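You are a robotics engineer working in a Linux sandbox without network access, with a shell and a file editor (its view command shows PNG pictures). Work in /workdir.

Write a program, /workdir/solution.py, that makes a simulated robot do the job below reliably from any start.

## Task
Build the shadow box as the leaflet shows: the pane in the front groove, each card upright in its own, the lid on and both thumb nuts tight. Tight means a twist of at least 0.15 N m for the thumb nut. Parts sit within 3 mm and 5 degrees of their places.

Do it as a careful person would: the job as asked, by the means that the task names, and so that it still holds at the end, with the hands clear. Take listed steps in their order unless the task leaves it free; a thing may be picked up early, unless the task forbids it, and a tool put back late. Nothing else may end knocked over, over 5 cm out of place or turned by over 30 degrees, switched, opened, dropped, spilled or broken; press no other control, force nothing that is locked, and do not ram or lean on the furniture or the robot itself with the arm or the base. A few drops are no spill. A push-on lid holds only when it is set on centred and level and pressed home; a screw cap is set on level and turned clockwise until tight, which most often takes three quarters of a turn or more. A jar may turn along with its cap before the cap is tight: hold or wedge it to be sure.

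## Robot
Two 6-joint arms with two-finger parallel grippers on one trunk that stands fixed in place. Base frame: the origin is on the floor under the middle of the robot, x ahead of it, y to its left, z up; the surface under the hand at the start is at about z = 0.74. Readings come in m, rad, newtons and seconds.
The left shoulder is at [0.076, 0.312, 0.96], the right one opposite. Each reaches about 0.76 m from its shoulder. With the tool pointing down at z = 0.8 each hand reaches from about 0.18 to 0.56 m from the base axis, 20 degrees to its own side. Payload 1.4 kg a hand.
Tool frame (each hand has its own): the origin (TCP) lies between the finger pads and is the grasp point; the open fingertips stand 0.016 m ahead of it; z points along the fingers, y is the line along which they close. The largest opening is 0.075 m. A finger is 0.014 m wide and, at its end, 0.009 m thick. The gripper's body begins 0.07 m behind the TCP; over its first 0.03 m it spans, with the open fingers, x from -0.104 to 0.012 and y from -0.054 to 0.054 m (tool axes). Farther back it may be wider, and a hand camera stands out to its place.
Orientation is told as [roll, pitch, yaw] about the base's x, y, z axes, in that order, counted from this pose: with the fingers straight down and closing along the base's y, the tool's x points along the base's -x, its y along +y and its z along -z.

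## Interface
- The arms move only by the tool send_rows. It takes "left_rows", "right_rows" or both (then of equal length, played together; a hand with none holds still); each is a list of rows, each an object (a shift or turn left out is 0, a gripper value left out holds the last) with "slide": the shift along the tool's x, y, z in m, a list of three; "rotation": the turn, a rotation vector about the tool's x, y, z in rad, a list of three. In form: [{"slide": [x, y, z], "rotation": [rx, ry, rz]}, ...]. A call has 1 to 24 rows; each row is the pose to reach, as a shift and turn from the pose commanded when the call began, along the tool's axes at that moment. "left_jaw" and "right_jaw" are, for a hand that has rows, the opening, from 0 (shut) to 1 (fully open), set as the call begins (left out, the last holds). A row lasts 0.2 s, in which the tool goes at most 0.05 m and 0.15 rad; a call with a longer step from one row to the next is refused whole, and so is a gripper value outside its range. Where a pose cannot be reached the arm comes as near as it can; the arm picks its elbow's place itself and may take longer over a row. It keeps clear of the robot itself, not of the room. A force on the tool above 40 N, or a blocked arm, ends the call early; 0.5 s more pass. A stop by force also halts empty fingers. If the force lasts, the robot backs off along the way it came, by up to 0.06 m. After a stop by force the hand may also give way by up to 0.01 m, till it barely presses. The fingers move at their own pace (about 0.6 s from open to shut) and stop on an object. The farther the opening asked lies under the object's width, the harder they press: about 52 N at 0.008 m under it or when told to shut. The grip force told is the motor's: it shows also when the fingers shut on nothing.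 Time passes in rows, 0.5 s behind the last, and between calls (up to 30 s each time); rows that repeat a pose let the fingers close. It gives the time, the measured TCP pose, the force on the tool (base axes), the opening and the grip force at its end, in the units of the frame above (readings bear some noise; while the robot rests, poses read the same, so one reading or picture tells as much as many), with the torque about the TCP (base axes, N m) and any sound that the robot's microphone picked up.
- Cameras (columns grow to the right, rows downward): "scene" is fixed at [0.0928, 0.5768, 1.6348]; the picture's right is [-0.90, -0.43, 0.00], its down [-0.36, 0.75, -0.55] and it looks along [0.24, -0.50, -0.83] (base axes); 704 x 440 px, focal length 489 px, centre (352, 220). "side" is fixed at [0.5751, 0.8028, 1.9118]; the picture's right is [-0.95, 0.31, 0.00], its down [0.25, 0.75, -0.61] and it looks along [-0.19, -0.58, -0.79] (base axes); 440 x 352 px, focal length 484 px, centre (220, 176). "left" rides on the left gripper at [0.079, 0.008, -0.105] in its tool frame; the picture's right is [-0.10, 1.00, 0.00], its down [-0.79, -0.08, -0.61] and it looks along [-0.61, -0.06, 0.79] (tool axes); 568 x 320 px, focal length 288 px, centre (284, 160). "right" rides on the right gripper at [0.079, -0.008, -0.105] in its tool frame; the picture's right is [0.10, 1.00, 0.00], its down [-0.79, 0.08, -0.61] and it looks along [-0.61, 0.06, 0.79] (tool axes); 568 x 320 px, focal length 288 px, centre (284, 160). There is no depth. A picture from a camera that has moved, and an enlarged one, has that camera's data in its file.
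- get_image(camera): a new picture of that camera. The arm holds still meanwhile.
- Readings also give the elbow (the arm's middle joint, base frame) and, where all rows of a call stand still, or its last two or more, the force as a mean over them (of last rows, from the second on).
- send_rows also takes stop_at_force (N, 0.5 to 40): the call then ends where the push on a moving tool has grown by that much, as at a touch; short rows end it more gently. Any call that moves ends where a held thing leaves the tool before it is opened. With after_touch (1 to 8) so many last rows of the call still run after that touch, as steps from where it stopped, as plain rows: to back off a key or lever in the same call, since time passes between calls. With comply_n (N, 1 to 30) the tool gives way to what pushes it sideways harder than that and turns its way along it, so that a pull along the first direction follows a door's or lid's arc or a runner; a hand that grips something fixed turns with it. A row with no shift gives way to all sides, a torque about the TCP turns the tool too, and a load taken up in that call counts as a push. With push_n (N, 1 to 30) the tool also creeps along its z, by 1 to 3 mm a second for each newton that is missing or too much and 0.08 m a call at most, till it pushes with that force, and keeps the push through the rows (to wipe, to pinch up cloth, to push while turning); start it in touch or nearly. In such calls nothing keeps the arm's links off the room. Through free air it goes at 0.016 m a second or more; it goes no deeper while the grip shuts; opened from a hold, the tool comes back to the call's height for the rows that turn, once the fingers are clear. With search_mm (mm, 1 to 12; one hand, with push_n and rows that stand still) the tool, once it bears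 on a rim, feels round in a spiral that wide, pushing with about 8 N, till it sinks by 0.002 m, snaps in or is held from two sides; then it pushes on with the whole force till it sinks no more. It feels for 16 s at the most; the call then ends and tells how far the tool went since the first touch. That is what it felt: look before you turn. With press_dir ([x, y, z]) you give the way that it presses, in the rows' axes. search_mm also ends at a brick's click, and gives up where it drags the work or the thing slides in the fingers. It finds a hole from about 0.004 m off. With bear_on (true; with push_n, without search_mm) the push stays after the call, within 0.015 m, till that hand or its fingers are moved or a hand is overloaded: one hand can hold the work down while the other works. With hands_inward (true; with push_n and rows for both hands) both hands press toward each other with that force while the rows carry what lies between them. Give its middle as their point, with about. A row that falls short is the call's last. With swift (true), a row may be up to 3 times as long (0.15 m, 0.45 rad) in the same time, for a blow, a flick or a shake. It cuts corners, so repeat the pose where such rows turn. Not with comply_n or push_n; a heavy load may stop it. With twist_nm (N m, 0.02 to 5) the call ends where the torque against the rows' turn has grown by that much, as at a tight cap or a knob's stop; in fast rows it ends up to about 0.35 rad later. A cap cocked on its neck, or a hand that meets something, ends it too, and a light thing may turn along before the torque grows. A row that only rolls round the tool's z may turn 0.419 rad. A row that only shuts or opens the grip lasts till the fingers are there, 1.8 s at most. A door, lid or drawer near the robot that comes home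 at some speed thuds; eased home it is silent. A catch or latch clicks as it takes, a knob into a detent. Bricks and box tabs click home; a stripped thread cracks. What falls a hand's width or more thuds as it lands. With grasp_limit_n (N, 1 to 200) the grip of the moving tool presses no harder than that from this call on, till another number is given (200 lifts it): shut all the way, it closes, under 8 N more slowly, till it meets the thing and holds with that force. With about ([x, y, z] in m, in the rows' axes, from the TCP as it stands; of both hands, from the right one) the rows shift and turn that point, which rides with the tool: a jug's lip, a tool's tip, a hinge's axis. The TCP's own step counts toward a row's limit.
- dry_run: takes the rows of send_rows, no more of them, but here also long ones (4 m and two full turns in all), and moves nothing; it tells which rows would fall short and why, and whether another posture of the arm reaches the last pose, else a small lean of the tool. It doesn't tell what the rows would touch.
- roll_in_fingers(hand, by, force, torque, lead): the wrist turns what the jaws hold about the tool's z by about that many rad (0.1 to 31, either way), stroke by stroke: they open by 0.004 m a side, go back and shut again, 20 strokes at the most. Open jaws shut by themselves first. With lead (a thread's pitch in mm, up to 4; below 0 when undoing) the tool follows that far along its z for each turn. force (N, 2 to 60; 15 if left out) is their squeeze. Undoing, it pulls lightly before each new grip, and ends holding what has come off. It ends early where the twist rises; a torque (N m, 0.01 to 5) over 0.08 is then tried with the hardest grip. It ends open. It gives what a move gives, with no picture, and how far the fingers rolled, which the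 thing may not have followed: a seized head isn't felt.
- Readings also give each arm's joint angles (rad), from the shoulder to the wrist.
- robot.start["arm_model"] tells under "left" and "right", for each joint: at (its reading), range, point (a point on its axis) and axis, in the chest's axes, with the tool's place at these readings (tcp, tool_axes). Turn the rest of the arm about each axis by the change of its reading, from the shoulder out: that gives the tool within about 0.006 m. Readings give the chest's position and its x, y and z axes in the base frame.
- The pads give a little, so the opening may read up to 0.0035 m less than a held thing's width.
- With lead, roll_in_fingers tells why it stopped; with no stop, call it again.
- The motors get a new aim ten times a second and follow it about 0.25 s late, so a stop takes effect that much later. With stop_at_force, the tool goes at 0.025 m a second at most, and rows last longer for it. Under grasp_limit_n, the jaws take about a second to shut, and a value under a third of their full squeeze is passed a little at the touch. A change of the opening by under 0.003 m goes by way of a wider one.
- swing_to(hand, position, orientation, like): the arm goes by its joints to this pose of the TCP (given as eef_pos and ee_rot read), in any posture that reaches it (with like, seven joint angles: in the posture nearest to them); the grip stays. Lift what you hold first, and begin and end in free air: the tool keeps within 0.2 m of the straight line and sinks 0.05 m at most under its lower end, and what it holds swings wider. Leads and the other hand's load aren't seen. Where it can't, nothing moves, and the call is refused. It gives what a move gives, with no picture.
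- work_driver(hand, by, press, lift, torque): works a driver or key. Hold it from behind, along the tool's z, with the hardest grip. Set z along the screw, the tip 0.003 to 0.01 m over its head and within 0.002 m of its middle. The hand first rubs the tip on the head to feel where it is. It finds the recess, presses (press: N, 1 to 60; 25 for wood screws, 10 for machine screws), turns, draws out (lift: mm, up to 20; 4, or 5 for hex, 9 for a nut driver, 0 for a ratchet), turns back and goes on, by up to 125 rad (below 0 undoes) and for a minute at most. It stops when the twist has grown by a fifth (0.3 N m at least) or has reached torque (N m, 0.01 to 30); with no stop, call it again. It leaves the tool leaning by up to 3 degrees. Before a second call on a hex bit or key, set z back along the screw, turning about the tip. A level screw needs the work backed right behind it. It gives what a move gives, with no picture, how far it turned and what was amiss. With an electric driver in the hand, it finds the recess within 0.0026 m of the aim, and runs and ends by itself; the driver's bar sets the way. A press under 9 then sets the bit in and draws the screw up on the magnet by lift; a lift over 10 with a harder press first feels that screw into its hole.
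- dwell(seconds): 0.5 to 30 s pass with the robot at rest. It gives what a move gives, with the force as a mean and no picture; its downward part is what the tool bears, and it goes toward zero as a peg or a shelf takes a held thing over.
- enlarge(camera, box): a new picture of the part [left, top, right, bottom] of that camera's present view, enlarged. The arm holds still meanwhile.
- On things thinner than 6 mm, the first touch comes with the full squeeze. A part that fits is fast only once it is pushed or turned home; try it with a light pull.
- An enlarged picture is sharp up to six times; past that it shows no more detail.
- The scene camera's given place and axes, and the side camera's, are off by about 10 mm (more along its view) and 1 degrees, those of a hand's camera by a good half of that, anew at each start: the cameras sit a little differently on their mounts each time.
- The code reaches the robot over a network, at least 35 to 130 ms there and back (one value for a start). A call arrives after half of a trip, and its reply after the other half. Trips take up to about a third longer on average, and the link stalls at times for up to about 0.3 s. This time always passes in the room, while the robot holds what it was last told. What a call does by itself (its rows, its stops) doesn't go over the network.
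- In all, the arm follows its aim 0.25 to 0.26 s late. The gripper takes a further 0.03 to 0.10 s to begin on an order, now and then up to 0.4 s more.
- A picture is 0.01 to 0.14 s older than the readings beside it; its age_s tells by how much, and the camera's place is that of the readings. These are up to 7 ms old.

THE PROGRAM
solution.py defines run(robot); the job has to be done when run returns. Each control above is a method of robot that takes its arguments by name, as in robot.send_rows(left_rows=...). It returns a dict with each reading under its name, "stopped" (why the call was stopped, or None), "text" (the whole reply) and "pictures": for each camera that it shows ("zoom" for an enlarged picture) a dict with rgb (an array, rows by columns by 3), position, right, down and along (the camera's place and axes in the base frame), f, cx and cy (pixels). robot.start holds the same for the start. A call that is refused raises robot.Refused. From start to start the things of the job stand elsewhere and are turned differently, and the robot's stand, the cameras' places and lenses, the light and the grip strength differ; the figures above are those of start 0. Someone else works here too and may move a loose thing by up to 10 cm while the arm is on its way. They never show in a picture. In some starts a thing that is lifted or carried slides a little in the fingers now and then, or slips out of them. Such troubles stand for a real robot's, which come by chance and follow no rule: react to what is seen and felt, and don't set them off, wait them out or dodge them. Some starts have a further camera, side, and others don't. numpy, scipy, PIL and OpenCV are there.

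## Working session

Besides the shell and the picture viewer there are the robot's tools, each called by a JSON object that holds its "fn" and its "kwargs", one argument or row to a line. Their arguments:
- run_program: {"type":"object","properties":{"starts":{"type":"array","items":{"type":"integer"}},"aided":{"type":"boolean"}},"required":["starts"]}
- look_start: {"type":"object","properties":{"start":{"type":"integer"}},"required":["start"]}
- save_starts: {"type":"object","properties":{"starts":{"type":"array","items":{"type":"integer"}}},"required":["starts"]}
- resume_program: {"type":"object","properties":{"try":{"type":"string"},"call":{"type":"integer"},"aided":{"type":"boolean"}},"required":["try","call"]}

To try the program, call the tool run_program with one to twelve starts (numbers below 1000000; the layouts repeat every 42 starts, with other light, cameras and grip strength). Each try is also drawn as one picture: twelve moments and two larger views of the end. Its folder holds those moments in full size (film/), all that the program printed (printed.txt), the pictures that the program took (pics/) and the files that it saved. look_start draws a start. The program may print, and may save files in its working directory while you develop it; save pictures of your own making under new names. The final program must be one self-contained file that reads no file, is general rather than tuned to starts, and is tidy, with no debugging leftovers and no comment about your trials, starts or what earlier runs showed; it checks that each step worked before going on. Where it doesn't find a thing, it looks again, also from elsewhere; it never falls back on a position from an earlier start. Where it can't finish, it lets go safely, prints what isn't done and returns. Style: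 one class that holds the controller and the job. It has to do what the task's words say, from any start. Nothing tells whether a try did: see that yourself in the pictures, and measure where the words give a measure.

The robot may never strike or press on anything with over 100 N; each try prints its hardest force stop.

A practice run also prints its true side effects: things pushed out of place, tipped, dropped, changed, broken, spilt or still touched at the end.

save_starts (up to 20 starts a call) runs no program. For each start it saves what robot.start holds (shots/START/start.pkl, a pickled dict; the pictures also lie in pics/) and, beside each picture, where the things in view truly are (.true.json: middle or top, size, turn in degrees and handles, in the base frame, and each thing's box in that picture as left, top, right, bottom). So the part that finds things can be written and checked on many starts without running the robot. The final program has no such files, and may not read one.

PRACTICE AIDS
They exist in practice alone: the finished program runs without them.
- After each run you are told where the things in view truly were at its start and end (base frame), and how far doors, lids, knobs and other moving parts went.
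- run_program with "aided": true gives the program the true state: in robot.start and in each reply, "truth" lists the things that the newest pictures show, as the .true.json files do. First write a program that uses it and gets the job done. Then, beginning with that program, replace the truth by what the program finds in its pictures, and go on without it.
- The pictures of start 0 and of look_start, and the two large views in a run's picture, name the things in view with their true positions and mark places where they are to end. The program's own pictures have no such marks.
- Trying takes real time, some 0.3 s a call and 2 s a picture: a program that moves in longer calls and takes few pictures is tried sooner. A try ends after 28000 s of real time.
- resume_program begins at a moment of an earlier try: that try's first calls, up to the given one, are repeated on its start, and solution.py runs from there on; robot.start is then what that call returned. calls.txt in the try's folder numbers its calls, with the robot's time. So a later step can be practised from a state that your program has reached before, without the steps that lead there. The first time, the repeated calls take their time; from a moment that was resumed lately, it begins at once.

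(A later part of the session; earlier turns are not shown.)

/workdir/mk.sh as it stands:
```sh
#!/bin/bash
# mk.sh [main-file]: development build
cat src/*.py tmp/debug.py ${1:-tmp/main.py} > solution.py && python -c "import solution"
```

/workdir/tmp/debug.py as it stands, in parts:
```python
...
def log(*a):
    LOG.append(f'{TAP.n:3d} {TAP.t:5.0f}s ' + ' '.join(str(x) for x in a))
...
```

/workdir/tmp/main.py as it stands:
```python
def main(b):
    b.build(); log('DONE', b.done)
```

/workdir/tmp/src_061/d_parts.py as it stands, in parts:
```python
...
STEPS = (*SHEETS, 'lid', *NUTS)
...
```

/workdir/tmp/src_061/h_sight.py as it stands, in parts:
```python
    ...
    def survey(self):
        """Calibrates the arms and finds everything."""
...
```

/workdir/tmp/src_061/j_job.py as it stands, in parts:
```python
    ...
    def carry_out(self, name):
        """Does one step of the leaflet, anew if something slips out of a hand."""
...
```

{"fn": "run_program", "kwargs": {
  "starts": [588,590,592,595,597,600,603,606,609,612,615,624],
  "aided": false
}}

```text
start 588: the program ran to its end; ended at 1076 s after 600 calls; force stops 0; side effects: none; picture: runs/061_start588/film.png
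truly, at the start (base frame, m): box frame middle [0.474, 0.015, 0.808], turned 128.0 degrees; front pane middle [0.363, -0.226, 0.796], turned -91.0 degrees; snow card middle [0.453, 0.22, 0.796], turned -87.0 degrees; fir card middle [0.411, -0.227, 0.796], turned -91.0 degrees; village card middle [0.405, 0.217, 0.796], turned -87.0 degrees; hill card middle [0.459, -0.228, 0.796], turned -91.0 degrees; mountain card middle [0.501, 0.223, 0.796], turned -87.0 degrees; sky card middle [0.507, -0.229, 0.796], turned -91.0 degrees; backing card middle [0.549, 0.225, 0.796], turned -87.0 degrees; frame lid middle [0.288, 0.184, 0.753], turned -95.0 degrees; thumb nut middle [0.337, -0.088, 0.747], turned 95.0 degrees; thumb nut middle [0.305, -0.281, 0.747], turned -4.0 degrees; ribbon reel middle [0.335, 0.555, 0.749], turned -80.0 degrees; red mailer right inner wall middle [0.343, 0.685, 0.741], turned to -0.0 degrees (shut 90.0, open 0.0); card holder middle [0.435, -0.228, 0.754], turned -91.0 degrees; red mailer right wall top middle [0.343, 0.715, 0.741], turned to -0.0 degrees (shut 90.0, open 0.0)
truly, at the end (base frame, m): box frame middle [0.433, 0.025, 0.808], turned 92.0 degrees; front pane middle [0.475, 0.028, 0.808], turned -88.0 degrees; snow card middle [0.463, 0.025, 0.808], turned -88.0 degrees; fir card middle [0.451, 0.026, 0.808], turned -88.0 degrees; village card middle [0.439, 0.026, 0.808], turned -88.0 degrees; hill card middle [0.427, 0.025, 0.808], turned -88.0 degrees; mountain card middle [0.415, 0.025, 0.808], turned -88.0 degrees; sky card middle [0.402, 0.024, 0.808], turned -88.0 degrees; backing card middle [0.391, 0.024, 0.808], turned -88.0 degrees; frame lid middle [0.432, 0.025, 0.872], turned -88.0 degrees; thumb nut middle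 [0.43, 0.105, 0.874], turned -159.0 degrees; thumb nut middle [0.435, -0.055, 0.874], turned 178.0 degrees; card holder middle [0.477, 0.221, 0.754], turned -87.0 degrees; ribbon reel middle [0.335, 0.555, 0.749], turned -80.0 degrees
truly, parts that move: red mailer right inner wall turns from 90 (shut) to 0 (open) degrees: -0 at the start, -0 to -0 on the way, -0 at the end; red mailer right wall top turns from 90 (shut) to 0 (open) degrees: -0 at the start, -0 to -0 on the way, -0 at the end

start 590: the program ran to its end; ended at 1104 s after 586 calls; force stops 0; side effects: none; picture: runs/061_start590/film.png
truly, at the start (base frame, m): box frame middle [0.364, -0.155, 0.808], turned 22.0 degrees; front pane middle [0.457, -0.336, 0.796], turned -81.0 degrees; snow card middle [0.504, 0.058, 0.796], turned -79.0 degrees; fir card middle [0.505, -0.328, 0.796], turned -81.0 degrees; village card middle [0.457, 0.049, 0.796], turned -79.0 degrees; hill card middle [0.552, -0.321, 0.796], turned -81.0 degrees; mountain card middle [0.552, 0.067, 0.796], turned -79.0 degrees; sky card middle [0.6, -0.313, 0.796], turned -81.0 degrees; backing card middle [0.599, 0.076, 0.796], turned -79.0 degrees; frame lid middle [0.34, 0.058, 0.753], turned -100.0 degrees; thumb nut middle [0.336, -0.347, 0.747], turned 162.0 degrees; thumb nut middle [0.358, -0.438, 0.747], turned 98.0 degrees; ribbon reel middle [0.385, 0.405, 0.749], turned -80.0 degrees; red mailer right inner wall middle [0.393, 0.535, 0.741], turned to -0.0 degrees (shut 90.0, open 0.0); red mailer right wall top middle [0.393, 0.565, 0.741], turned to -0.0 degrees (shut 90.0, open 0.0); red mailer right front ear middle [0.315, 0.605, 0.741], turned to -0.0 degrees (shut 90.0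, open 0.0)
truly, at the end (base frame, m): box frame middle [0.39, -0.167, 0.808], turned 88.0 degrees; front pane middle [0.432, -0.167, 0.808], turned -92.0 degrees; snow card middle [0.42, -0.167, 0.808], turned -92.0 degrees; fir card middle [0.408, -0.167, 0.808], turned -92.0 degrees; village card middle [0.396, -0.166, 0.808], turned -92.0 degrees; hill card middle [0.383, -0.166, 0.808], turned 88.0 degrees; mountain card middle [0.372, -0.167, 0.808], turned -92.0 degrees; sky card middle [0.359, -0.166, 0.808], turned 88.0 degrees; backing card middle [0.348, -0.166, 0.808], turned -92.0 degrees; frame lid middle [0.39, -0.167, 0.872], turned -92.0 degrees; thumb nut middle [0.387, -0.247, 0.874], turned -165.0 degrees; thumb nut middle [0.392, -0.087, 0.874], turned 38.0 degrees; card holder middle [0.529, 0.061, 0.754], turned -82.0 degrees
truly, parts that move: red mailer right inner wall turns from 90 (shut) to 0 (open) degrees: -0 at the start, -0 to -0 on the way, -0 at the end; red mailer right wall top turns from 90 (shut) to 0 (open) degrees: -0 at the start, -0 to -0 on the way, -0 at the end; red mailer right front ear turns from 90 (shut) to 0 (open) degrees: -0 at the start, -0 to -0 on the way, -0 at the end

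start 592: the program ran to its end; ended at 1153 s after 658 calls; force stops 0; side effects: none; picture: runs/061_start592/film.png
truly, at the start (base frame, m): box frame middle [0.442, -0.026, 0.808], turned 91.0 degrees; front pane middle [0.47, -0.285, 0.796], turned -78.0 degrees; snow card middle [0.548, 0.203, 0.796], turned -97.0 degrees; fir card middle [0.517, -0.275, 0.796], turned -78.0 degrees; village card middle [0.5, 0.209, 0.796], turned -97.0 degrees; hill card middle [0.564, -0.265, 0.796], turned -78.0 degrees; mountain card middle [0.595, 0.197, 0.796], turned -97.0 degrees; sky card middle [0.611, -0.256, 0.796], turned -78.0 degrees; backing card middle [0.643, 0.191, 0.796], turned -97.0 degrees; frame lid middle [0.359, 0.229, 0.753], turned -97.0 degrees; thumb nut middle [0.283, -0.085, 0.747], turned 65.0 degrees; thumb nut middle [0.291, -0.163, 0.747], turned 71.0 degrees; ribbon reel middle [0.385, 0.555, 0.749], turned -80.0 degrees; red mailer right inner wall middle [0.393, 0.685, 0.741], turned to -0.0 degrees (shut 90.0, open 0.0); red mailer right wall top middle [0.393, 0.715, 0.741], turned to -0.0 degrees (shut 90.0, open 0.0); red mailer right front ear middle [0.315, 0.754, 0.741], turned to -0.0 degrees (shut 90.0, open 0.0)
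truly, at the end (base frame, m): box frame middle [0.442, -0.025, 0.808], turned 91.0 degrees; front pane middle [0.484, -0.025, 0.808], turned 91.0 degrees; snow card middle [0.472, -0.025, 0.808], turned -89.0 degrees; fir card middle [0.46, -0.025, 0.808], turned 91.0 degrees; village card middle [0.448, -0.025, 0.808], turned -89.0 degrees; hill card middle [0.436, -0.025, 0.808], turned 91.0 degrees; mountain card middle [0.424, -0.026, 0.808], turned -89.0 degrees; sky card middle [0.412, -0.026, 0.808], turned 91.0 degrees; backing card middle [0.4, -0.026, 0.808], turned -89.0 degrees; frame lid middle [0.443, -0.025, 0.872], turned -89.0 degrees; thumb nut middle [0.443, -0.105, 0.874], turned -77.0 degrees; thumb nut middle [0.441, 0.055, 0.874], turned -87.0 degrees; card holder middle [0.506, -0.265, 0.754], turned -63.0 degrees
truly, parts that move: red mailer right inner wall turns from 90 (shut) to 0 (open) degrees: -0 at the start, -0 to -0 on the way, -0 at the end; red mailer right wall top turns from 90 (shut) to 0 (open) degrees: -0 at the start, -0 to -0 on the way, -0 at the end; red mailer right front ear turns from 90 (shut) to 0 (open) degrees: -0 at the start, -0 to -0 on the way, -0 at the end

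start 595: the program ran to its end; ended at 447 s after 265 calls; force stops 1, the hardest at 40 N; side effects: none; picture: runs/061_start595/film.png
truly, at the start (base frame, m): box frame middle [0.414, -0.076, 0.808], turned 107.0 degrees; front pane middle [0.434, -0.308, 0.796], turned -96.0 degrees; snow card middle [0.496, 0.207, 0.796], turned -64.0 degrees; fir card middle [0.481, -0.313, 0.796], turned -96.0 degrees; village card middle [0.453, 0.186, 0.796], turned -64.0 degrees; hill card middle [0.529, -0.318, 0.796], turned -96.0 degrees; mountain card middle [0.539, 0.228, 0.796], turned -64.0 degrees; sky card middle [0.577, -0.323, 0.796], turned -96.0 degrees; backing card middle [0.582, 0.249, 0.796], turned -64.0 degrees; frame lid middle [0.337, 0.138, 0.753], turned -90.0 degrees; thumb nut middle [0.3, -0.231, 0.747], turned 54.0 degrees; thumb nut middle [0.367, -0.268, 0.747], turned 70.0 degrees; ribbon reel middle [0.385, 0.505, 0.749], turned -80.0 degrees; red mailer right inner wall middle [0.393, 0.635, 0.741], turned to -0.0 degrees (shut 90.0, open 0.0); red mailer right wall top middle [0.393, 0.665, 0.741], turned to -0.0 degrees (shut 90.0, open 0.0); red mailer right front ear middle [0.315, 0.704, 0.741], turned to -0.0 degrees (shut 90.0, open 0.0)
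truly, at the end (base frame, m): box frame middle [0.38, -0.028, 0.811], turned 147.0 degrees; front pane middle [0.41, -0.302, 0.796], turned -101.0 degrees; snow card middle [0.495, 0.205, 0.796], turned -65.0 degrees; fir card middle [0.457, -0.311, 0.796], turned -101.0 degrees; village card middle [0.453, 0.185, 0.796], turned -64.0 degrees; hill card middle [0.504, -0.321, 0.796], turned -101.0 degrees; mountain card middle [0.514, 0.215, 0.812], turned -65.0 degrees; sky card middle [0.364, -0.053, 0.809], turned 147.0 degrees; backing card middle [0.357, -0.063, 0.808], turned -33.0 degrees; frame lid middle [0.331, 0.149, 0.753], turned -91.0 degrees; thumb nut middle [0.3, -0.231, 0.747], turned 54.0 degrees; thumb nut middle [0.367, -0.268, 0.747], turned 70.0 degrees; card holder middle [0.481, -0.316, 0.754], turned -101.0 degrees
truly, parts that move: red mailer right inner wall turns from 90 (shut) to 0 (open) degrees: -0 at the start, -0 to -0 on the way, -0 at the end; red mailer right wall top turns from 90 (shut) to 0 (open) degrees: -0 at the start, -0 to -0 on the way, -0 at the end; red mailer right front ear turns from 90 (shut) to 0 (open) degrees: -0 at the start, -0 to -0 on the way, -0 at the end
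Stopped: the box was not found again. Not done: mountain, hill, village, fir, snow, pane, lid, first nut, second nut.

start 597: the program ran to its end; ended at 1131 s after 640 calls; force stops 0; side effects: none; picture: runs/061_start597/film.png
truly, at the start (base frame, m): box frame middle [0.363, -0.102, 0.808], turned 6.0 degrees; front pane middle [0.436, -0.293, 0.796], turned -113.0 degrees; snow card middle [0.502, 0.087, 0.796], turned -62.0 degrees; fir card middle [0.48, -0.312, 0.796], turned -113.0 degrees; village card middle [0.459, 0.064, 0.796], turned -62.0 degrees; hill card middle [0.525, -0.33, 0.796], turned -113.0 degrees; mountain card middle [0.544, 0.109, 0.796], turned -62.0 degrees; sky card middle [0.569, -0.349, 0.796], turned -113.0 degrees; backing card middle [0.586, 0.132, 0.796], turned -62.0 degrees; frame lid middle [0.339, 0.139, 0.753], turned 91.0 degrees; thumb nut middle [0.344, -0.25, 0.747], turned 107.0 degrees; thumb nut middle [0.289, -0.243, 0.747], turned -73.0 degrees; ribbon reel middle [0.385, 0.505, 0.749], turned -80.0 degrees; red mailer right inner wall middle [0.393, 0.635, 0.741], turned to -0.0 degrees (shut 90.0, open 0.0); red mailer right wall top middle [0.393, 0.665, 0.741], turned to -0.0 degrees (shut 90.0, open 0.0); card holder middle [0.502, -0.321, 0.754], turned -113.0 degrees
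truly, at the end (base frame, m): box frame middle [0.363, -0.065, 0.808], turned -74.0 degrees; front pane middle [0.323, -0.076, 0.808], turned -74.0 degrees; snow card middle [0.335, -0.074, 0.808], turned -74.0 degrees; fir card middle [0.346, -0.07, 0.808], turned -74.0 degrees; village card middle [0.357, -0.067, 0.808], turned -74.0 degrees; hill card middle [0.368, -0.062, 0.808], turned -74.0 degrees; mountain card middle [0.381, -0.06, 0.808], turned -74.0 degrees; sky card middle [0.392, -0.057, 0.808], turned -74.0 degrees; backing card middle [0.403, -0.054, 0.808], turned -74.0 degrees; frame lid middle [0.363, -0.065, 0.872], turned 107.0 degrees; thumb nut middle [0.386, -0.141, 0.874], turned 174.0 degrees; thumb nut middle [0.34, 0.012, 0.874], turned -108.0 degrees
truly, parts that move: red mailer right inner wall turns from 90 (shut) to 0 (open) degrees: -0 at the start, -0 to -0 on the way, -0 at the end; red mailer right wall top turns from 90 (shut) to 0 (open) degrees: -0 at the start, -0 to -0 on the way, -0 at the end

start 600: the program ran to its end; ended at 1260 s after 696 calls; force stops 0; side effects: none; picture: runs/061_start600/film.png
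truly, at the start (base frame, m): box frame middle [0.318, -0.064, 0.808], turned -8.0 degrees; front pane middle [0.317, -0.261, 0.796], turned -92.0 degrees; snow card middle [0.406, 0.118, 0.796], turned -115.0 degrees; fir card middle [0.365, -0.262, 0.796], turned -92.0 degrees; village card middle [0.362, 0.138, 0.796], turned -115.0 degrees; hill card middle [0.413, -0.264, 0.796], turned -92.0 degrees; mountain card middle [0.449, 0.098, 0.796], turned -115.0 degrees; sky card middle [0.461, -0.265, 0.796], turned -92.0 degrees; backing card middle [0.493, 0.078, 0.796], turned -115.0 degrees; frame lid middle [0.239, 0.22, 0.753], turned -91.0 degrees; thumb nut middle [0.183, -0.187, 0.747], turned 84.0 degrees; thumb nut middle [0.255, -0.252, 0.747], turned 119.0 degrees; ribbon reel middle [0.285, 0.555, 0.749], turned -80.0 degrees; card holder middle [0.389, -0.263, 0.754], turned -92.0 degrees; red mailer right inner wall middle [0.293, 0.685, 0.741], turned to -0.0 degrees (shut 90.0, open 0.0); red mailer right wall top middle [0.293, 0.715, 0.741], turned to -0.0 degrees (shut 90.0, open 0.0)
truly, at the end (base frame, m): box frame middle [0.291, -0.01, 0.808], turned -61.0 degrees; front pane middle [0.254, -0.03, 0.808], turned -61.0 degrees; snow card middle [0.265, -0.025, 0.808], turned -61.0 degrees; fir card middle [0.276, -0.02, 0.808], turned -61.0 degrees; village card middle [0.286, -0.014, 0.808], turned -61.0 degrees; hill card middle [0.296, -0.007, 0.808], turned -61.0 degrees; mountain card middle [0.308, -0.002, 0.808], turned -61.0 degrees; sky card middle [0.317, 0.004, 0.808], turned -61.0 degrees; backing card middle [0.328, 0.009, 0.808], turned -61.0 degrees; frame lid middle [0.291, -0.011, 0.872], turned 119.0 degrees;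 thumb nut middle [0.329, -0.08, 0.874], turned -3.0 degrees; thumb nut middle [0.253, 0.06, 0.874], turned -168.0 degrees; ribbon reel middle [0.285, 0.555, 0.749], turned -80.0 degrees; card holder middle [0.427, 0.108, 0.754], turned -115.0 degrees
truly, parts that move: red mailer right inner wall turns from 90 (shut) to 0 (open) degrees: -0 at the start, -0 to -0 on the way, -0 at the end; red mailer right wall top turns from 90 (shut) to 0 (open) degrees: -0 at the start, -0 to -0 on the way, -0 at the end

start 603: the program ran to its end; ended at 1195 s after 625 calls; force stops 0; side effects: none; picture: runs/061_start603/film.png
truly, at the start (base frame, m): box frame middle [0.441, -0.037, 0.808], turned -5.0 degrees; front pane middle [0.484, -0.225, 0.796], turned -118.0 degrees; snow card middle [0.49, 0.177, 0.796], turned -83.0 degrees; fir card middle [0.526, -0.247, 0.796], turned -118.0 degrees; village card middle [0.442, 0.171, 0.796], turned -83.0 degrees; hill card middle [0.569, -0.269, 0.796], turned -118.0 degrees; mountain card middle [0.537, 0.183, 0.796], turned -83.0 degrees; sky card middle [0.611, -0.292, 0.796], turned -118.0 degrees; backing card middle [0.585, 0.189, 0.796], turned -83.0 degrees; frame lid middle [0.338, 0.205, 0.753], turned -93.0 degrees; thumb nut middle [0.292, -0.17, 0.747], turned 74.0 degrees; thumb nut middle [0.37, -0.314, 0.747], turned -38.0 degrees; ribbon reel middle [0.385, 0.505, 0.749], turned -80.0 degrees; red mailer right inner wall middle [0.393, 0.635, 0.741], turned to -0.0 degrees (shut 90.0, open 0.0); red mailer right wall top middle [0.393, 0.665, 0.741], turned to -0.0 degrees (shut 90.0, open 0.0); red mailer right front ear middle [0.315, 0.705, 0.741], turned to -0.0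 degrees (shut 90.0, open 0.0)
truly, at the end (base frame, m): box frame middle [0.366, -0.083, 0.808], turned -32.0 degrees; front pane middle [0.344, -0.119, 0.808], turned 148.0 degrees; snow card middle [0.351, -0.11, 0.808], turned -32.0 degrees; fir card middle [0.358, -0.099, 0.808], turned 148.0 degrees; village card middle [0.364, -0.089, 0.808], turned -32.0 degrees; hill card middle [0.37, -0.079, 0.808], turned 149.0 degrees; mountain card middle [0.376, -0.068, 0.808], turned -32.0 degrees; sky card middle [0.383, -0.058, 0.808], turned 149.0 degrees; backing card middle [0.388, -0.047, 0.808], turned -31.0 degrees; frame lid middle [0.367, -0.084, 0.872], turned -32.0 degrees; thumb nut middle [0.298, -0.041, 0.874], turned 74.0 degrees; thumb nut middle [0.435, -0.125, 0.874], turned -104.0 degrees; ribbon reel middle [0.385, 0.505, 0.749], turned -80.0 degrees; card holder middle [0.513, 0.18, 0.754], turned -84.0 degrees
truly, parts that move: red mailer right inner wall turns from 90 (shut) to 0 (open) degrees: -0 at the start, -0 to -0 on the way, -0 at the end; red mailer right wall top turns from 90 (shut) to 0 (open) degrees: -0 at the start, -0 to -0 on the way, -0 at the end; red mailer right front ear turns from 90 (shut) to 0 (open) degrees: -0 at the start, -0 to -0 on the way, -0 at the end

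start 606: the program ran to its end; ended at 1170 s after 619 calls; force stops 0; side effects: none; picture: runs/061_start606/film.png
truly, at the start (base frame, m): box frame middle [0.301, -0.09, 0.808], turned 14.0 degrees; front pane middle [0.353, -0.279, 0.796], turned -108.0 degrees; snow card middle [0.405, 0.102, 0.796], turned -93.0 degrees; fir card middle [0.399, -0.294, 0.796], turned -108.0 degrees; village card middle [0.357, 0.105, 0.796], turned -93.0 degrees; hill card middle [0.444, -0.309, 0.796], turned -108.0 degrees; mountain card middle [0.453, 0.099, 0.796], turned -93.0 degrees; sky card middle [0.49, -0.324, 0.796], turned -108.0 degrees; backing card middle [0.501, 0.097, 0.796], turned -93.0 degrees; frame lid middle [0.262, 0.153, 0.753], turned -88.0 degrees; thumb nut middle [0.238, -0.235, 0.747], turned 116.0 degrees; thumb nut middle [0.226, -0.334, 0.747], turned 101.0 degrees; ribbon reel middle [0.285, 0.505, 0.749], turned -80.0 degrees; card holder middle [0.421, -0.302, 0.754], turned -108.0 degrees; red mailer right inner wall middle [0.293, 0.635, 0.741], turned to -0.0 degrees (shut 90.0, open 0.0); red mailer right wall top middle [0.293, 0.665, 0.741], turned to -0.0 degrees (shut 90.0, open 0.0)
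truly, at the end (base frame, m): box frame middle [0.335, -0.066, 0.808], turned -31.0 degrees; front pane middle [0.314, -0.103, 0.808], turned -30.0 degrees; snow card middle [0.32, -0.092, 0.808], turned 149.0 degrees; fir card middle [0.327, -0.082, 0.808], turned -31.0 degrees; village card middle [0.331, -0.071, 0.808], turned 149.0 degrees; hill card middle [0.338, -0.061, 0.808], turned -31.0 degrees; mountain card middle [0.344, -0.05, 0.808], turned -31.0 degrees; sky card middle [0.351, -0.041, 0.808], turned 150.0 degrees; backing card middle [0.357, -0.03, 0.808], turned -31.0 degrees; frame lid middle [0.336, -0.066, 0.872], turned -31.0 degrees; thumb nut middle [0.404, -0.107, 0.874], turned -168.0 degrees; thumb nut middle [0.266, -0.025, 0.874], turned -99.0 degrees; card holder middle [0.428, 0.101, 0.754], turned -94.0 degrees; ribbon reel middle [0.285, 0.505, 0.749], turned -80.0 degrees; card holder middle [0.421, -0.302, 0.754], turned -108.0 degrees
truly, parts that move: red mailer right inner wall turns from 90 (shut) to 0 (open) degrees: -0 at the start, -0 to -0 on the way, -0 at the end; red mailer right wall top turns from 90 (shut) to 0 (open) degrees: -0 at the start, -0 to -0 on the way, -0 at the end

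start 609: the program ran to its end; ended at 1080 s after 586 calls; force stops 0; side effects: none; picture: runs/061_start609/film.png
truly, at the start (base frame, m): box frame middle [0.413, -0.078, 0.808], turned 146.0 degrees; front pane middle [0.367, -0.265, 0.796], turned -88.0 degrees; snow card middle [0.409, 0.133, 0.796], turned -83.0 degrees; fir card middle [0.415, -0.263, 0.796], turned -88.0 degrees; village card middle [0.361, 0.127, 0.796], turned -83.0 degrees; hill card middle [0.463, -0.262, 0.796], turned -88.0 degrees; mountain card middle [0.457, 0.139, 0.796], turned -83.0 degrees; sky card middle [0.511, -0.26, 0.796], turned -88.0 degrees; backing card middle [0.504, 0.144, 0.796], turned -83.0 degrees; frame lid middle [0.255, 0.15, 0.753], turned -84.0 degrees; thumb nut middle [0.225, -0.139, 0.747], turned 24.0 degrees; thumb nut middle [0.279, -0.347, 0.747], turned 127.0 degrees; card holder middle [0.433, 0.136, 0.754], turned -83.0 degrees; card holder middle [0.439, -0.263, 0.754], turned -88.0 degrees
truly, at the end (base frame, m): box frame middle [0.374, -0.07, 0.808], turned -30.0 degrees; front pane middle [0.353, -0.107, 0.808], turned 150.0 degrees; snow card middle [0.359, -0.096, 0.808], turned 150.0 degrees; fir card middle [0.364, -0.086, 0.808], turned 150.0 degrees; village card middle [0.371, -0.075, 0.808], turned 150.0 degrees; hill card middle [0.376, -0.064, 0.808], turned 151.0 degrees; mountain card middle [0.383, -0.055, 0.808], turned -30.0 degrees; sky card middle [0.389, -0.045, 0.808], turned -30.0 degrees; backing card middle [0.395, -0.033, 0.808], turned -30.0 degrees; frame lid middle [0.373, -0.071, 0.872], turned -30.0 degrees; thumb nut middle [0.304, -0.031, 0.874], turned 167.0 degrees;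 thumb nut middle [0.443, -0.109, 0.874], turned 149.0 degrees; card holder middle [0.43, 0.135, 0.754], turned -84.0 degrees; ribbon reel middle [0.285, 0.505, 0.749], turned -80.0 degrees

start 612: the program ran to its end; ended at 1103 s after 593 calls; force stops 0; side effects: none; picture: runs/061_start612/film.png
truly, at the start (base frame, m): box frame middle [0.407, -0.109, 0.808], turned 138.0 degrees; front pane middle [0.368, -0.31, 0.796], turned -101.0 degrees; snow card middle [0.448, 0.133, 0.796], turned -84.0 degrees; fir card middle [0.415, -0.319, 0.796], turned -101.0 degrees; village card middle [0.401, 0.128, 0.796], turned -84.0 degrees; hill card middle [0.462, -0.328, 0.796], turned -101.0 degrees; mountain card middle [0.496, 0.138, 0.796], turned -84.0 degrees; sky card middle [0.509, -0.337, 0.796], turned -101.0 degrees; backing card middle [0.544, 0.142, 0.796], turned -84.0 degrees; frame lid middle [0.275, 0.141, 0.753], turned -95.0 degrees; thumb nut middle [0.261, -0.306, 0.747], turned -33.0 degrees; thumb nut middle [0.31, -0.359, 0.747], turned 83.0 degrees; ribbon reel middle [0.335, 0.455, 0.749], turned -80.0 degrees; red mailer right inner wall middle [0.343, 0.585, 0.741], turned to -0.0 degrees (shut 90.0, open 0.0); red mailer right wall top middle [0.343, 0.615, 0.741], turned to -0.0 degrees (shut 90.0, open 0.0); card holder middle [0.439, -0.324, 0.754], turned -101.0 degrees
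truly, at the end (base frame, m): box frame middle [0.408, -0.108, 0.808], turned 137.0 degrees; front pane middle [0.436, -0.077, 0.808], turned 137.0 degrees; snow card middle [0.429, -0.086, 0.808], turned -43.0 degrees; fir card middle [0.421, -0.095, 0.808], turned 137.0 degrees; village card middle [0.412, -0.103, 0.808], turned -43.0 degrees; hill card middle [0.405, -0.113, 0.808], turned 137.0 degrees; mountain card middle [0.396, -0.121, 0.808], turned -43.0 degrees; sky card middle [0.388, -0.129, 0.808], turned 137.0 degrees; backing card middle [0.379, -0.139, 0.808], turned -43.0 degrees; frame lid middle [0.408, -0.107, 0.872], turned -43.0 degrees; thumb nut middle [0.35, -0.053, 0.874], turned -118.0 degrees; thumb nut middle [0.466, -0.162, 0.874], turned -25.0 degrees; card holder middle [0.472, 0.135, 0.754], turned -85.0 degrees; ribbon reel middle [0.335, 0.455, 0.749], turned -80.0 degrees
truly, parts that move: red mailer right inner wall turns from 90 (shut) to 0 (open) degrees: -0 at the start, -0 to -0 on the way, -0 at the end; red mailer right wall top turns from 90 (shut) to 0 (open) degrees: -0 at the start, -0 to -0 on the way, -0 at the end

start 615: the program ran to its end; ended at 1007 s after 549 calls; force stops 0; side effects: none; picture: runs/061_start615/film.png
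truly, at the start (base frame, m): box frame middle [0.359, -0.128, 0.808], turned 170.0 degrees; front pane middle [0.376, -0.309, 0.796], turned -104.0 degrees; snow card middle [0.459, 0.065, 0.796], turned -100.0 degrees; fir card middle [0.422, -0.321, 0.796], turned -104.0 degrees; village card middle [0.412, 0.073, 0.796], turned -100.0 degrees; hill card middle [0.469, -0.333, 0.796], turned -104.0 degrees; mountain card middle [0.506, 0.056, 0.796], turned -100.0 degrees; sky card middle [0.515, -0.345, 0.796], turned -104.0 degrees; backing card middle [0.554, 0.048, 0.796], turned -100.0 degrees; frame lid middle [0.295, 0.117, 0.753], turned -95.0 degrees; thumb nut middle [0.3, -0.238, 0.747], turned 52.0 degrees; thumb nut middle [0.306, -0.397, 0.747], turned 66.0 degrees; ribbon reel middle [0.335, 0.455, 0.749], turned -80.0 degrees; red mailer right inner wall middle [0.343, 0.585, 0.741], turned to -0.0 degrees (shut 90.0, open 0.0); red mailer right wall top middle [0.343, 0.615, 0.741], turned to -0.0 degrees (shut 90.0, open 0.0); red mailer right outer wall middle [0.343, 0.646, 0.741], turned to -0.0 degrees (shut 90.0, open 0.0)
truly, at the end (base frame, m): box frame middle [0.357, -0.127, 0.808], turned 172.0 degrees; front pane middle [0.363, -0.086, 0.808], turned 172.0 degrees; snow card middle [0.362, -0.098, 0.808], turned 172.0 degrees; fir card middle [0.36, -0.109, 0.808], turned 172.0 degrees; village card middle [0.358, -0.122, 0.808], turned 172.0 degrees; hill card middle [0.357, -0.133, 0.808], turned 172.0 degrees; mountain card middle [0.355, -0.145, 0.808], turned 172.0 degrees; sky card middle [0.352, -0.157, 0.808], turned 172.0 degrees; backing card middle [0.352, -0.169, 0.808], turned 172.0 degrees; frame lid middle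 [0.357, -0.127, 0.872], turned -8.0 degrees; thumb nut middle [0.278, -0.116, 0.874], turned 160.0 degrees; thumb nut middle [0.436, -0.138, 0.874], turned -11.0 degrees; ribbon reel middle [0.335, 0.455, 0.749], turned -80.0 degrees; card holder middle [0.479, 0.061, 0.754], turned -99.0 degrees; red mailer right inner wall middle [0.343, 0.585, 0.741], turned to -0.0 degrees (shut 90.0, open 0.0)
truly, parts that move: red mailer right inner wall turns from 90 (shut) to 0 (open) degrees: -0 at the start, -0 to -0 on the way, -0 at the end; red mailer right wall top turns from 90 (shut) to 0 (open) degrees: -0 at the start, -0 to -0 on the way, -0 at the end; red mailer right outer wall turns from 90 (shut) to 0 (open) degrees: -0 at the start, -0 to -0 on the way, -0 at the end

start 624: the program ran to its end; ended at 1064 s after 599 calls; force stops 2, the hardest at 40 N; side effects: none; picture: runs/061_start624/film.png
truly, at the start (base frame, m): box frame middle [0.424, -0.112, 0.808], turned 68.0 degrees; front pane middle [0.4, -0.382, 0.796], turned -82.0 degrees; snow card middle [0.481, 0.131, 0.796], turned -89.0 degrees; fir card middle [0.447, -0.375, 0.796], turned -82.0 degrees; village card middle [0.433, 0.13, 0.796], turned -89.0 degrees; hill card middle [0.495, -0.368, 0.796], turned -82.0 degrees; mountain card middle [0.529, 0.132, 0.796], turned -89.0 degrees; sky card middle [0.542, -0.361, 0.796], turned -82.0 degrees; backing card middle [0.577, 0.133, 0.796], turned -89.0 degrees; frame lid middle [0.29, 0.117, 0.753], turned -89.0 degrees; thumb nut middle [0.238, -0.233, 0.747], turned 97.0 degrees; thumb nut middle [0.336, -0.358, 0.747], turned -60.0 degrees; ribbon reel middle [0.335, 0.455, 0.749], turned -80.0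 degrees; red mailer right inner wall middle [0.343, 0.585, 0.741], turned to -0.0 degrees (shut 90.0, open 0.0); card holder middle [0.471, -0.372, 0.754], turned -82.0 degrees; red mailer right wall top middle [0.343, 0.615, 0.741], turned to -0.0 degrees (shut 90.0, open 0.0)
truly, at the end (base frame, m): box frame middle [0.418, -0.116, 0.808], turned 89.0 degrees; front pane middle [0.46, -0.117, 0.808], turned 89.0 degrees; snow card middle [0.448, -0.117, 0.808], turned -91.0 degrees; fir card middle [0.436, -0.117, 0.808], turned 89.0 degrees; village card middle [0.424, -0.116, 0.808], turned -91.0 degrees; hill card middle [0.412, -0.115, 0.808], turned 89.0 degrees; mountain card middle [0.4, -0.115, 0.808], turned -91.0 degrees; sky card middle [0.388, -0.115, 0.808], turned 89.0 degrees; backing card middle [0.376, -0.115, 0.808], turned -91.0 degrees; frame lid middle [0.418, -0.116, 0.872], turned -91.0 degrees; thumb nut middle [0.42, -0.036, 0.874], turned 117.0 degrees; thumb nut middle [0.416, -0.196, 0.874], turned -22.0 degrees; ribbon reel middle [0.335, 0.455, 0.749], turned -80.0 degrees; card holder middle [0.505, 0.132, 0.754], turned -88.0 degrees
truly, parts that move: red mailer right inner wall turns from 90 (shut) to 0 (open) degrees: -0 at the start, -0 to -0 on the way, -0 at the end; red mailer right wall top turns from 90 (shut) to 0 (open) degrees: -0 at the start, -0 to -0 on the way, -0 at the end
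```

View /workdir/runs/061_start595/film.png

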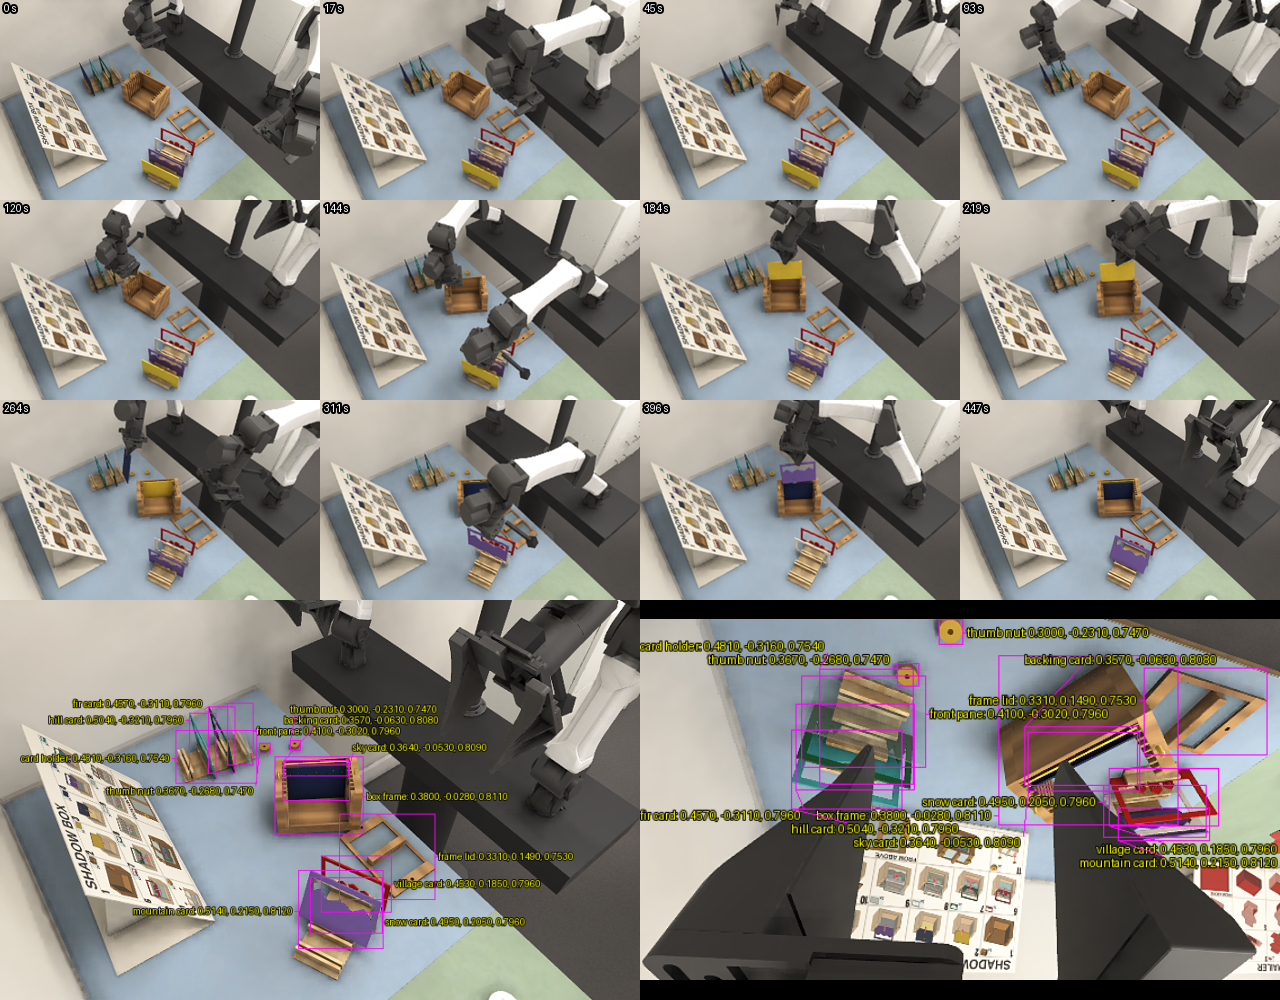

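```bash
cd /workdir; head -c 600 runs/061_start595/calls.txt; echo; grep -n -i -E "stop|force|thud" runs/061_start595/calls.txt | grep -v stop_at_force | cut -c1-220 | tail; echo; ls runs/061_start595/pics | tail -62 | tr '\n' ' '; echo; grep -n -i -E "stopped" runs/061_start624/calls.txt | cut -c1-200 | head
```

```text
1 2.4 s send_rows
2 3.2 s send_rows
3 3.3 s get_image
4 4.9 s send_rows
5 5.7 s send_rows
6 5.8 s get_image
7 7.5 s send_rows
8 8.3 s send_rows
9 8.4 s get_image
10 10.1 s send_rows
11 10.9 s send_rows
12 11.0 s get_image
13 16.8 s send_rows
14 22.0 s send_rows
15 22.9 s send_rows
16 23.0 s get_image
17 25.8 s send_rows
18 26.6 s send_rows
19 26.7 s get_image
20 31.1 s send_rows
21 31.9 s send_rows
22 32.0 s get_image
23 34.6 s send_rows
24 35.4 s send_rows
25 35.5 s get_image
26 37.4 s send_rows
27 38.2 s send_rows
28 38.3 s get_image
29 42.0 s send_rows
30 44.7 s send_rows
31 45.5 s send_row

170_zoom.json 170_zoom.png 171_left.json 171_left.png 175_zoom.json 175_zoom.png 176_left.json 176_left.png 180_right.json 180_right.png 192_zoom.json 192_zoom.png 193_right.json 193_right.png 198_zoom.json 198_zoom.png 200_right.json 200_right.png 206_zoom.json 206_zoom.png 207_right.json 207_right.png 209_zoom.json 209_zoom.png 210_right.json 210_right.png 212_zoom.json 212_zoom.png 213_right.json 213_right.png 218_zoom.json 218_zoom.png 219_right.json 219_right.png 221_left.json 221_left.png 231_zoom.json 231_zoom.png 232_left.json 232_left.png 236_zoom.json 236_zoom.png 237_left.json 237_left.png 244_zoom.json 244_zoom.png 245_left.json 245_left.png 248_right.json 248_right.png 251_right.json 251_right.png 255_right.json 255_right.png 258_right.json 258_right.png 261_right.json 261_right.png 273_right.json 273_right.png 285_right.json 285_right.png 
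```

```bash
cd /workdir && ls runs/061_start595/film | tr '\n' ' '; ls runs/061_start595/pics | grep png | sed -n 22,45p | tr '\n' ' '; sed -n 62,112p runs/061_start595/calls.txt | cut -c1-60 | tr '\n' ';'; python - <<'EOF'
import cv2, glob, numpy as np
fs = sorted(glob.glob('/workdir/runs/061_start595/film/*'))
ims = [cv2.imread(f) for f in fs]
print([i.shape for i in ims][:2])
sel = [ims[k] for k in (4, 5, 6, 7, 8, 11)]
h, w = sel[0].shape[:2]
crops = [cv2.resize(i[int(h*.3):int(h*.8), int(w*.33):int(w*.75)], (440, 330), interpolation=cv2.INTER_CUBIC) for i in sel]
cv2.imwrite('/workdir/tmp/a.png', np.vstack([np.hstack(crops[:3]), np.hstack(crops[3:])]))
EOF
```

```text
00_0s.png 01_17s.png 02_45s.png 03_93s.png 04_120s.png 05_144s.png 06_184s.png 07_219s.png 08_264s.png 09_311s.png 10_396s.png 11_447s.png 087_right.png 090_left.png 103_zoom.png 104_left.png 111_zoom.png 112_left.png 119_zoom.png 120_left.png 126_zoom.png 127_left.png 130_zoom.png 131_left.png 134_zoom.png 135_left.png 138_right.png 143_zoom.png 144_left.png 146_right.png 150_zoom.png 151_left.png 158_zoom.png 159_left.png 163_zoom.png 164_left.png 62 125.1 s send_rows;63 126.7 s send_rows;64 131.1 s send_rows;65 132.0 s send_rows;66 132.9 s send_rows;67 133.7 s send_rows;68 134.5 s send_rows;69 136.2 s send_rows;70 137.6 s send_rows;71 139.0 s send_rows;72 139.1 s get_image;73 143.7 s send_rows;74 143.8 s get_image;75 146.2 s send_rows;76 148.0 s send_rows;77 149.4 s send_rows;78 151.9 s send_rows;79 154.3 s send_rows;80 155.8 s send_rows;81 159.5 s send_rows;82 164.8 s send_rows;83 170.2 s send_rows;84 171.0 s send_rows;85 171.1 s enlarge;86 171.2 s get_image;87 174.0 s send_rows;88 175.6 s send_rows;89 176.4 s send_rows;90 177.2 s send_rows;91 178.2 s send_rows;92 178.3 s enlarge;93 178.4 s get_image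;94 180.4 s send_rows;95 181.2 s send_rows;96 182.0 s send_rows;97 182.8 s send_rows;98 183.8 s send_rows;99 183.9 s enlarge;100 184.1 s get_image;101 185.8 s send_rows;102 186.6 s send_rows;103 187.7 s send_rows;104 188.5 s send_rows;105 189.3 s send_rows;106 189.4 s enlarge;107 189.5 s get_image;108 191.6 s send_rows;109 192.4 s send_rows;110 192.5 s enlarge;111 192.6 s get_image;112 195.0 s send_rows;[(400, 640, 3), (400, 640, 3)]
```

View /workdir/tmp/a.png

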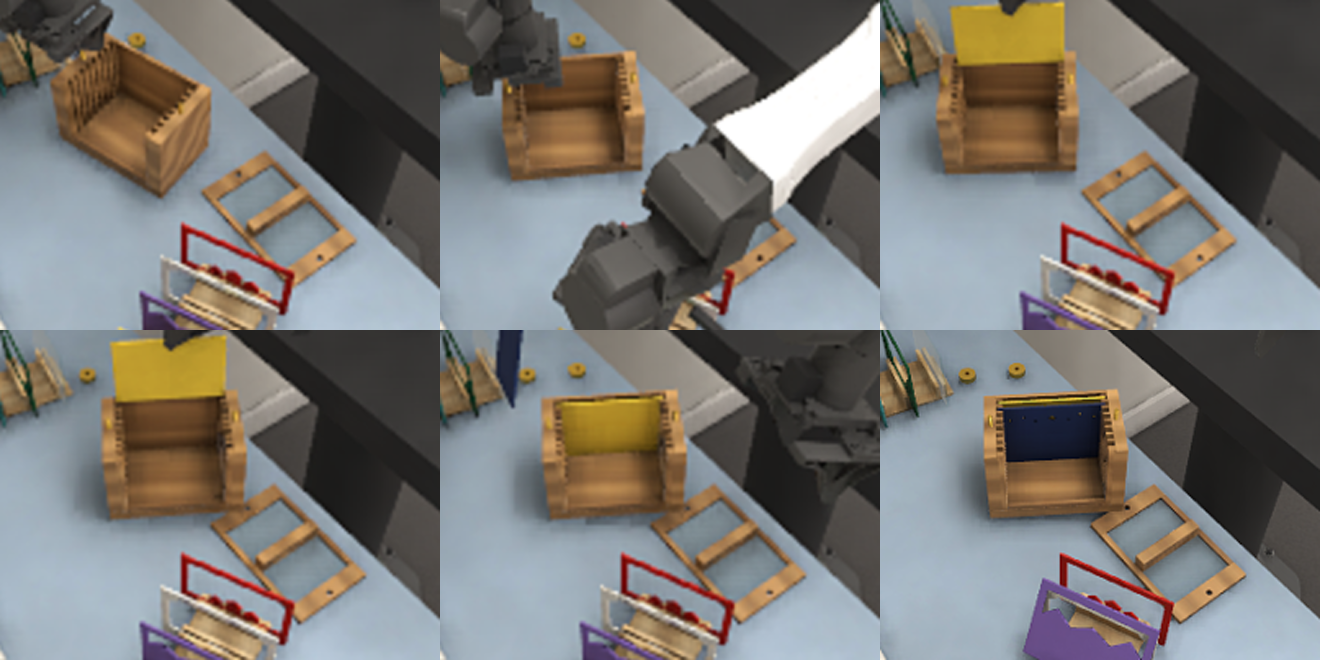

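```bash
cd /workdir && sed -n 106,150p runs/061_start595/calls.txt | cut -c1-60 | tr '\n' ';'; cd runs/061_start595/pics && python - <<'EOF'
import cv2, numpy as np
names = ['119_zoom', '126_zoom', '130_zoom', '134_zoom', '138_right', '143_zoom', '120_left', '127_left', '131_left', '135_left', '144_left', '146_right']
ims = []
for n in names:
    i = cv2.resize(cv2.imread(n + '.png'), (440, 248)); cv2.putText(i, n, (4, 16), 0, .6, (255, 255, 255), 2); ims.append(i)
cv2.imwrite('/workdir/tmp/a.png', np.vstack([np.hstack(ims[k:k + 3]) for k in range(0, 12, 3)]))
EOF
```

```text
106 189.4 s enlarge;107 189.5 s get_image;108 191.6 s send_rows;109 192.4 s send_rows;110 192.5 s enlarge;111 192.6 s get_image;112 195.0 s send_rows;113 195.1 s enlarge;114 195.2 s get_image;115 198.3 s send_rows;116 200.1 s send_rows;117 200.2 s get_image;118 202.1 s send_rows;119 206.5 s send_rows;120 207.3 s send_rows;121 207.5 s enlarge;122 207.6 s get_image;123 209.5 s send_rows;124 209.7 s get_image;125 211.5 s send_rows;126 215.7 s send_rows;127 216.5 s send_rows;128 216.6 s enlarge;129 216.7 s get_image;130 219.3 s send_rows;131 220.1 s send_rows;132 220.9 s send_rows;133 221.8 s send_rows;134 222.6 s send_rows;135 222.8 s enlarge;136 222.9 s get_image;137 224.8 s send_rows;138 225.6 s send_rows;139 226.4 s send_rows;140 226.5 s enlarge;141 226.7 s get_image;142 228.9 s send_rows;143 229.0 s enlarge;144 229.2 s get_image;145 232.1 s send_rows;146 232.4 s enlarge;147 232.5 s get_image;148 235.3 s send_rows;149 236.7 s send_rows;150 238.4 s send_rows;
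```

View /workdir/tmp/a.png

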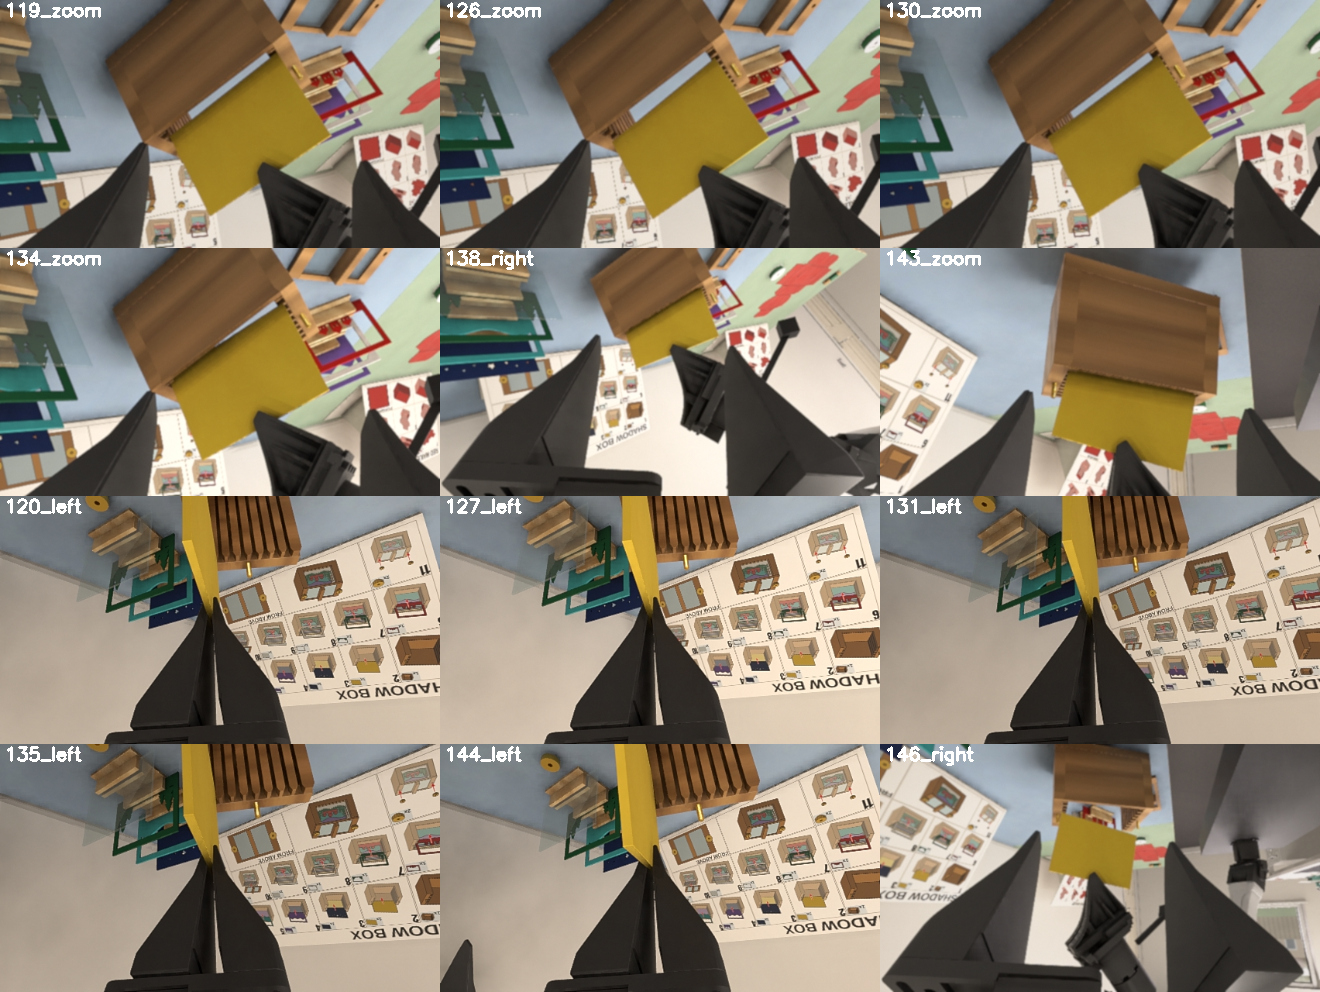

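```bash
cd /workdir && cat > tmp/m_two.py <<'EOF'
def main(b):
    b.survey()
    for name in STEPS[:1]: b.carry_out(name); b.done.append(name)
    log('DONE')
EOF
./mk.sh tmp/m_two.py
```

```text
(no output)
```

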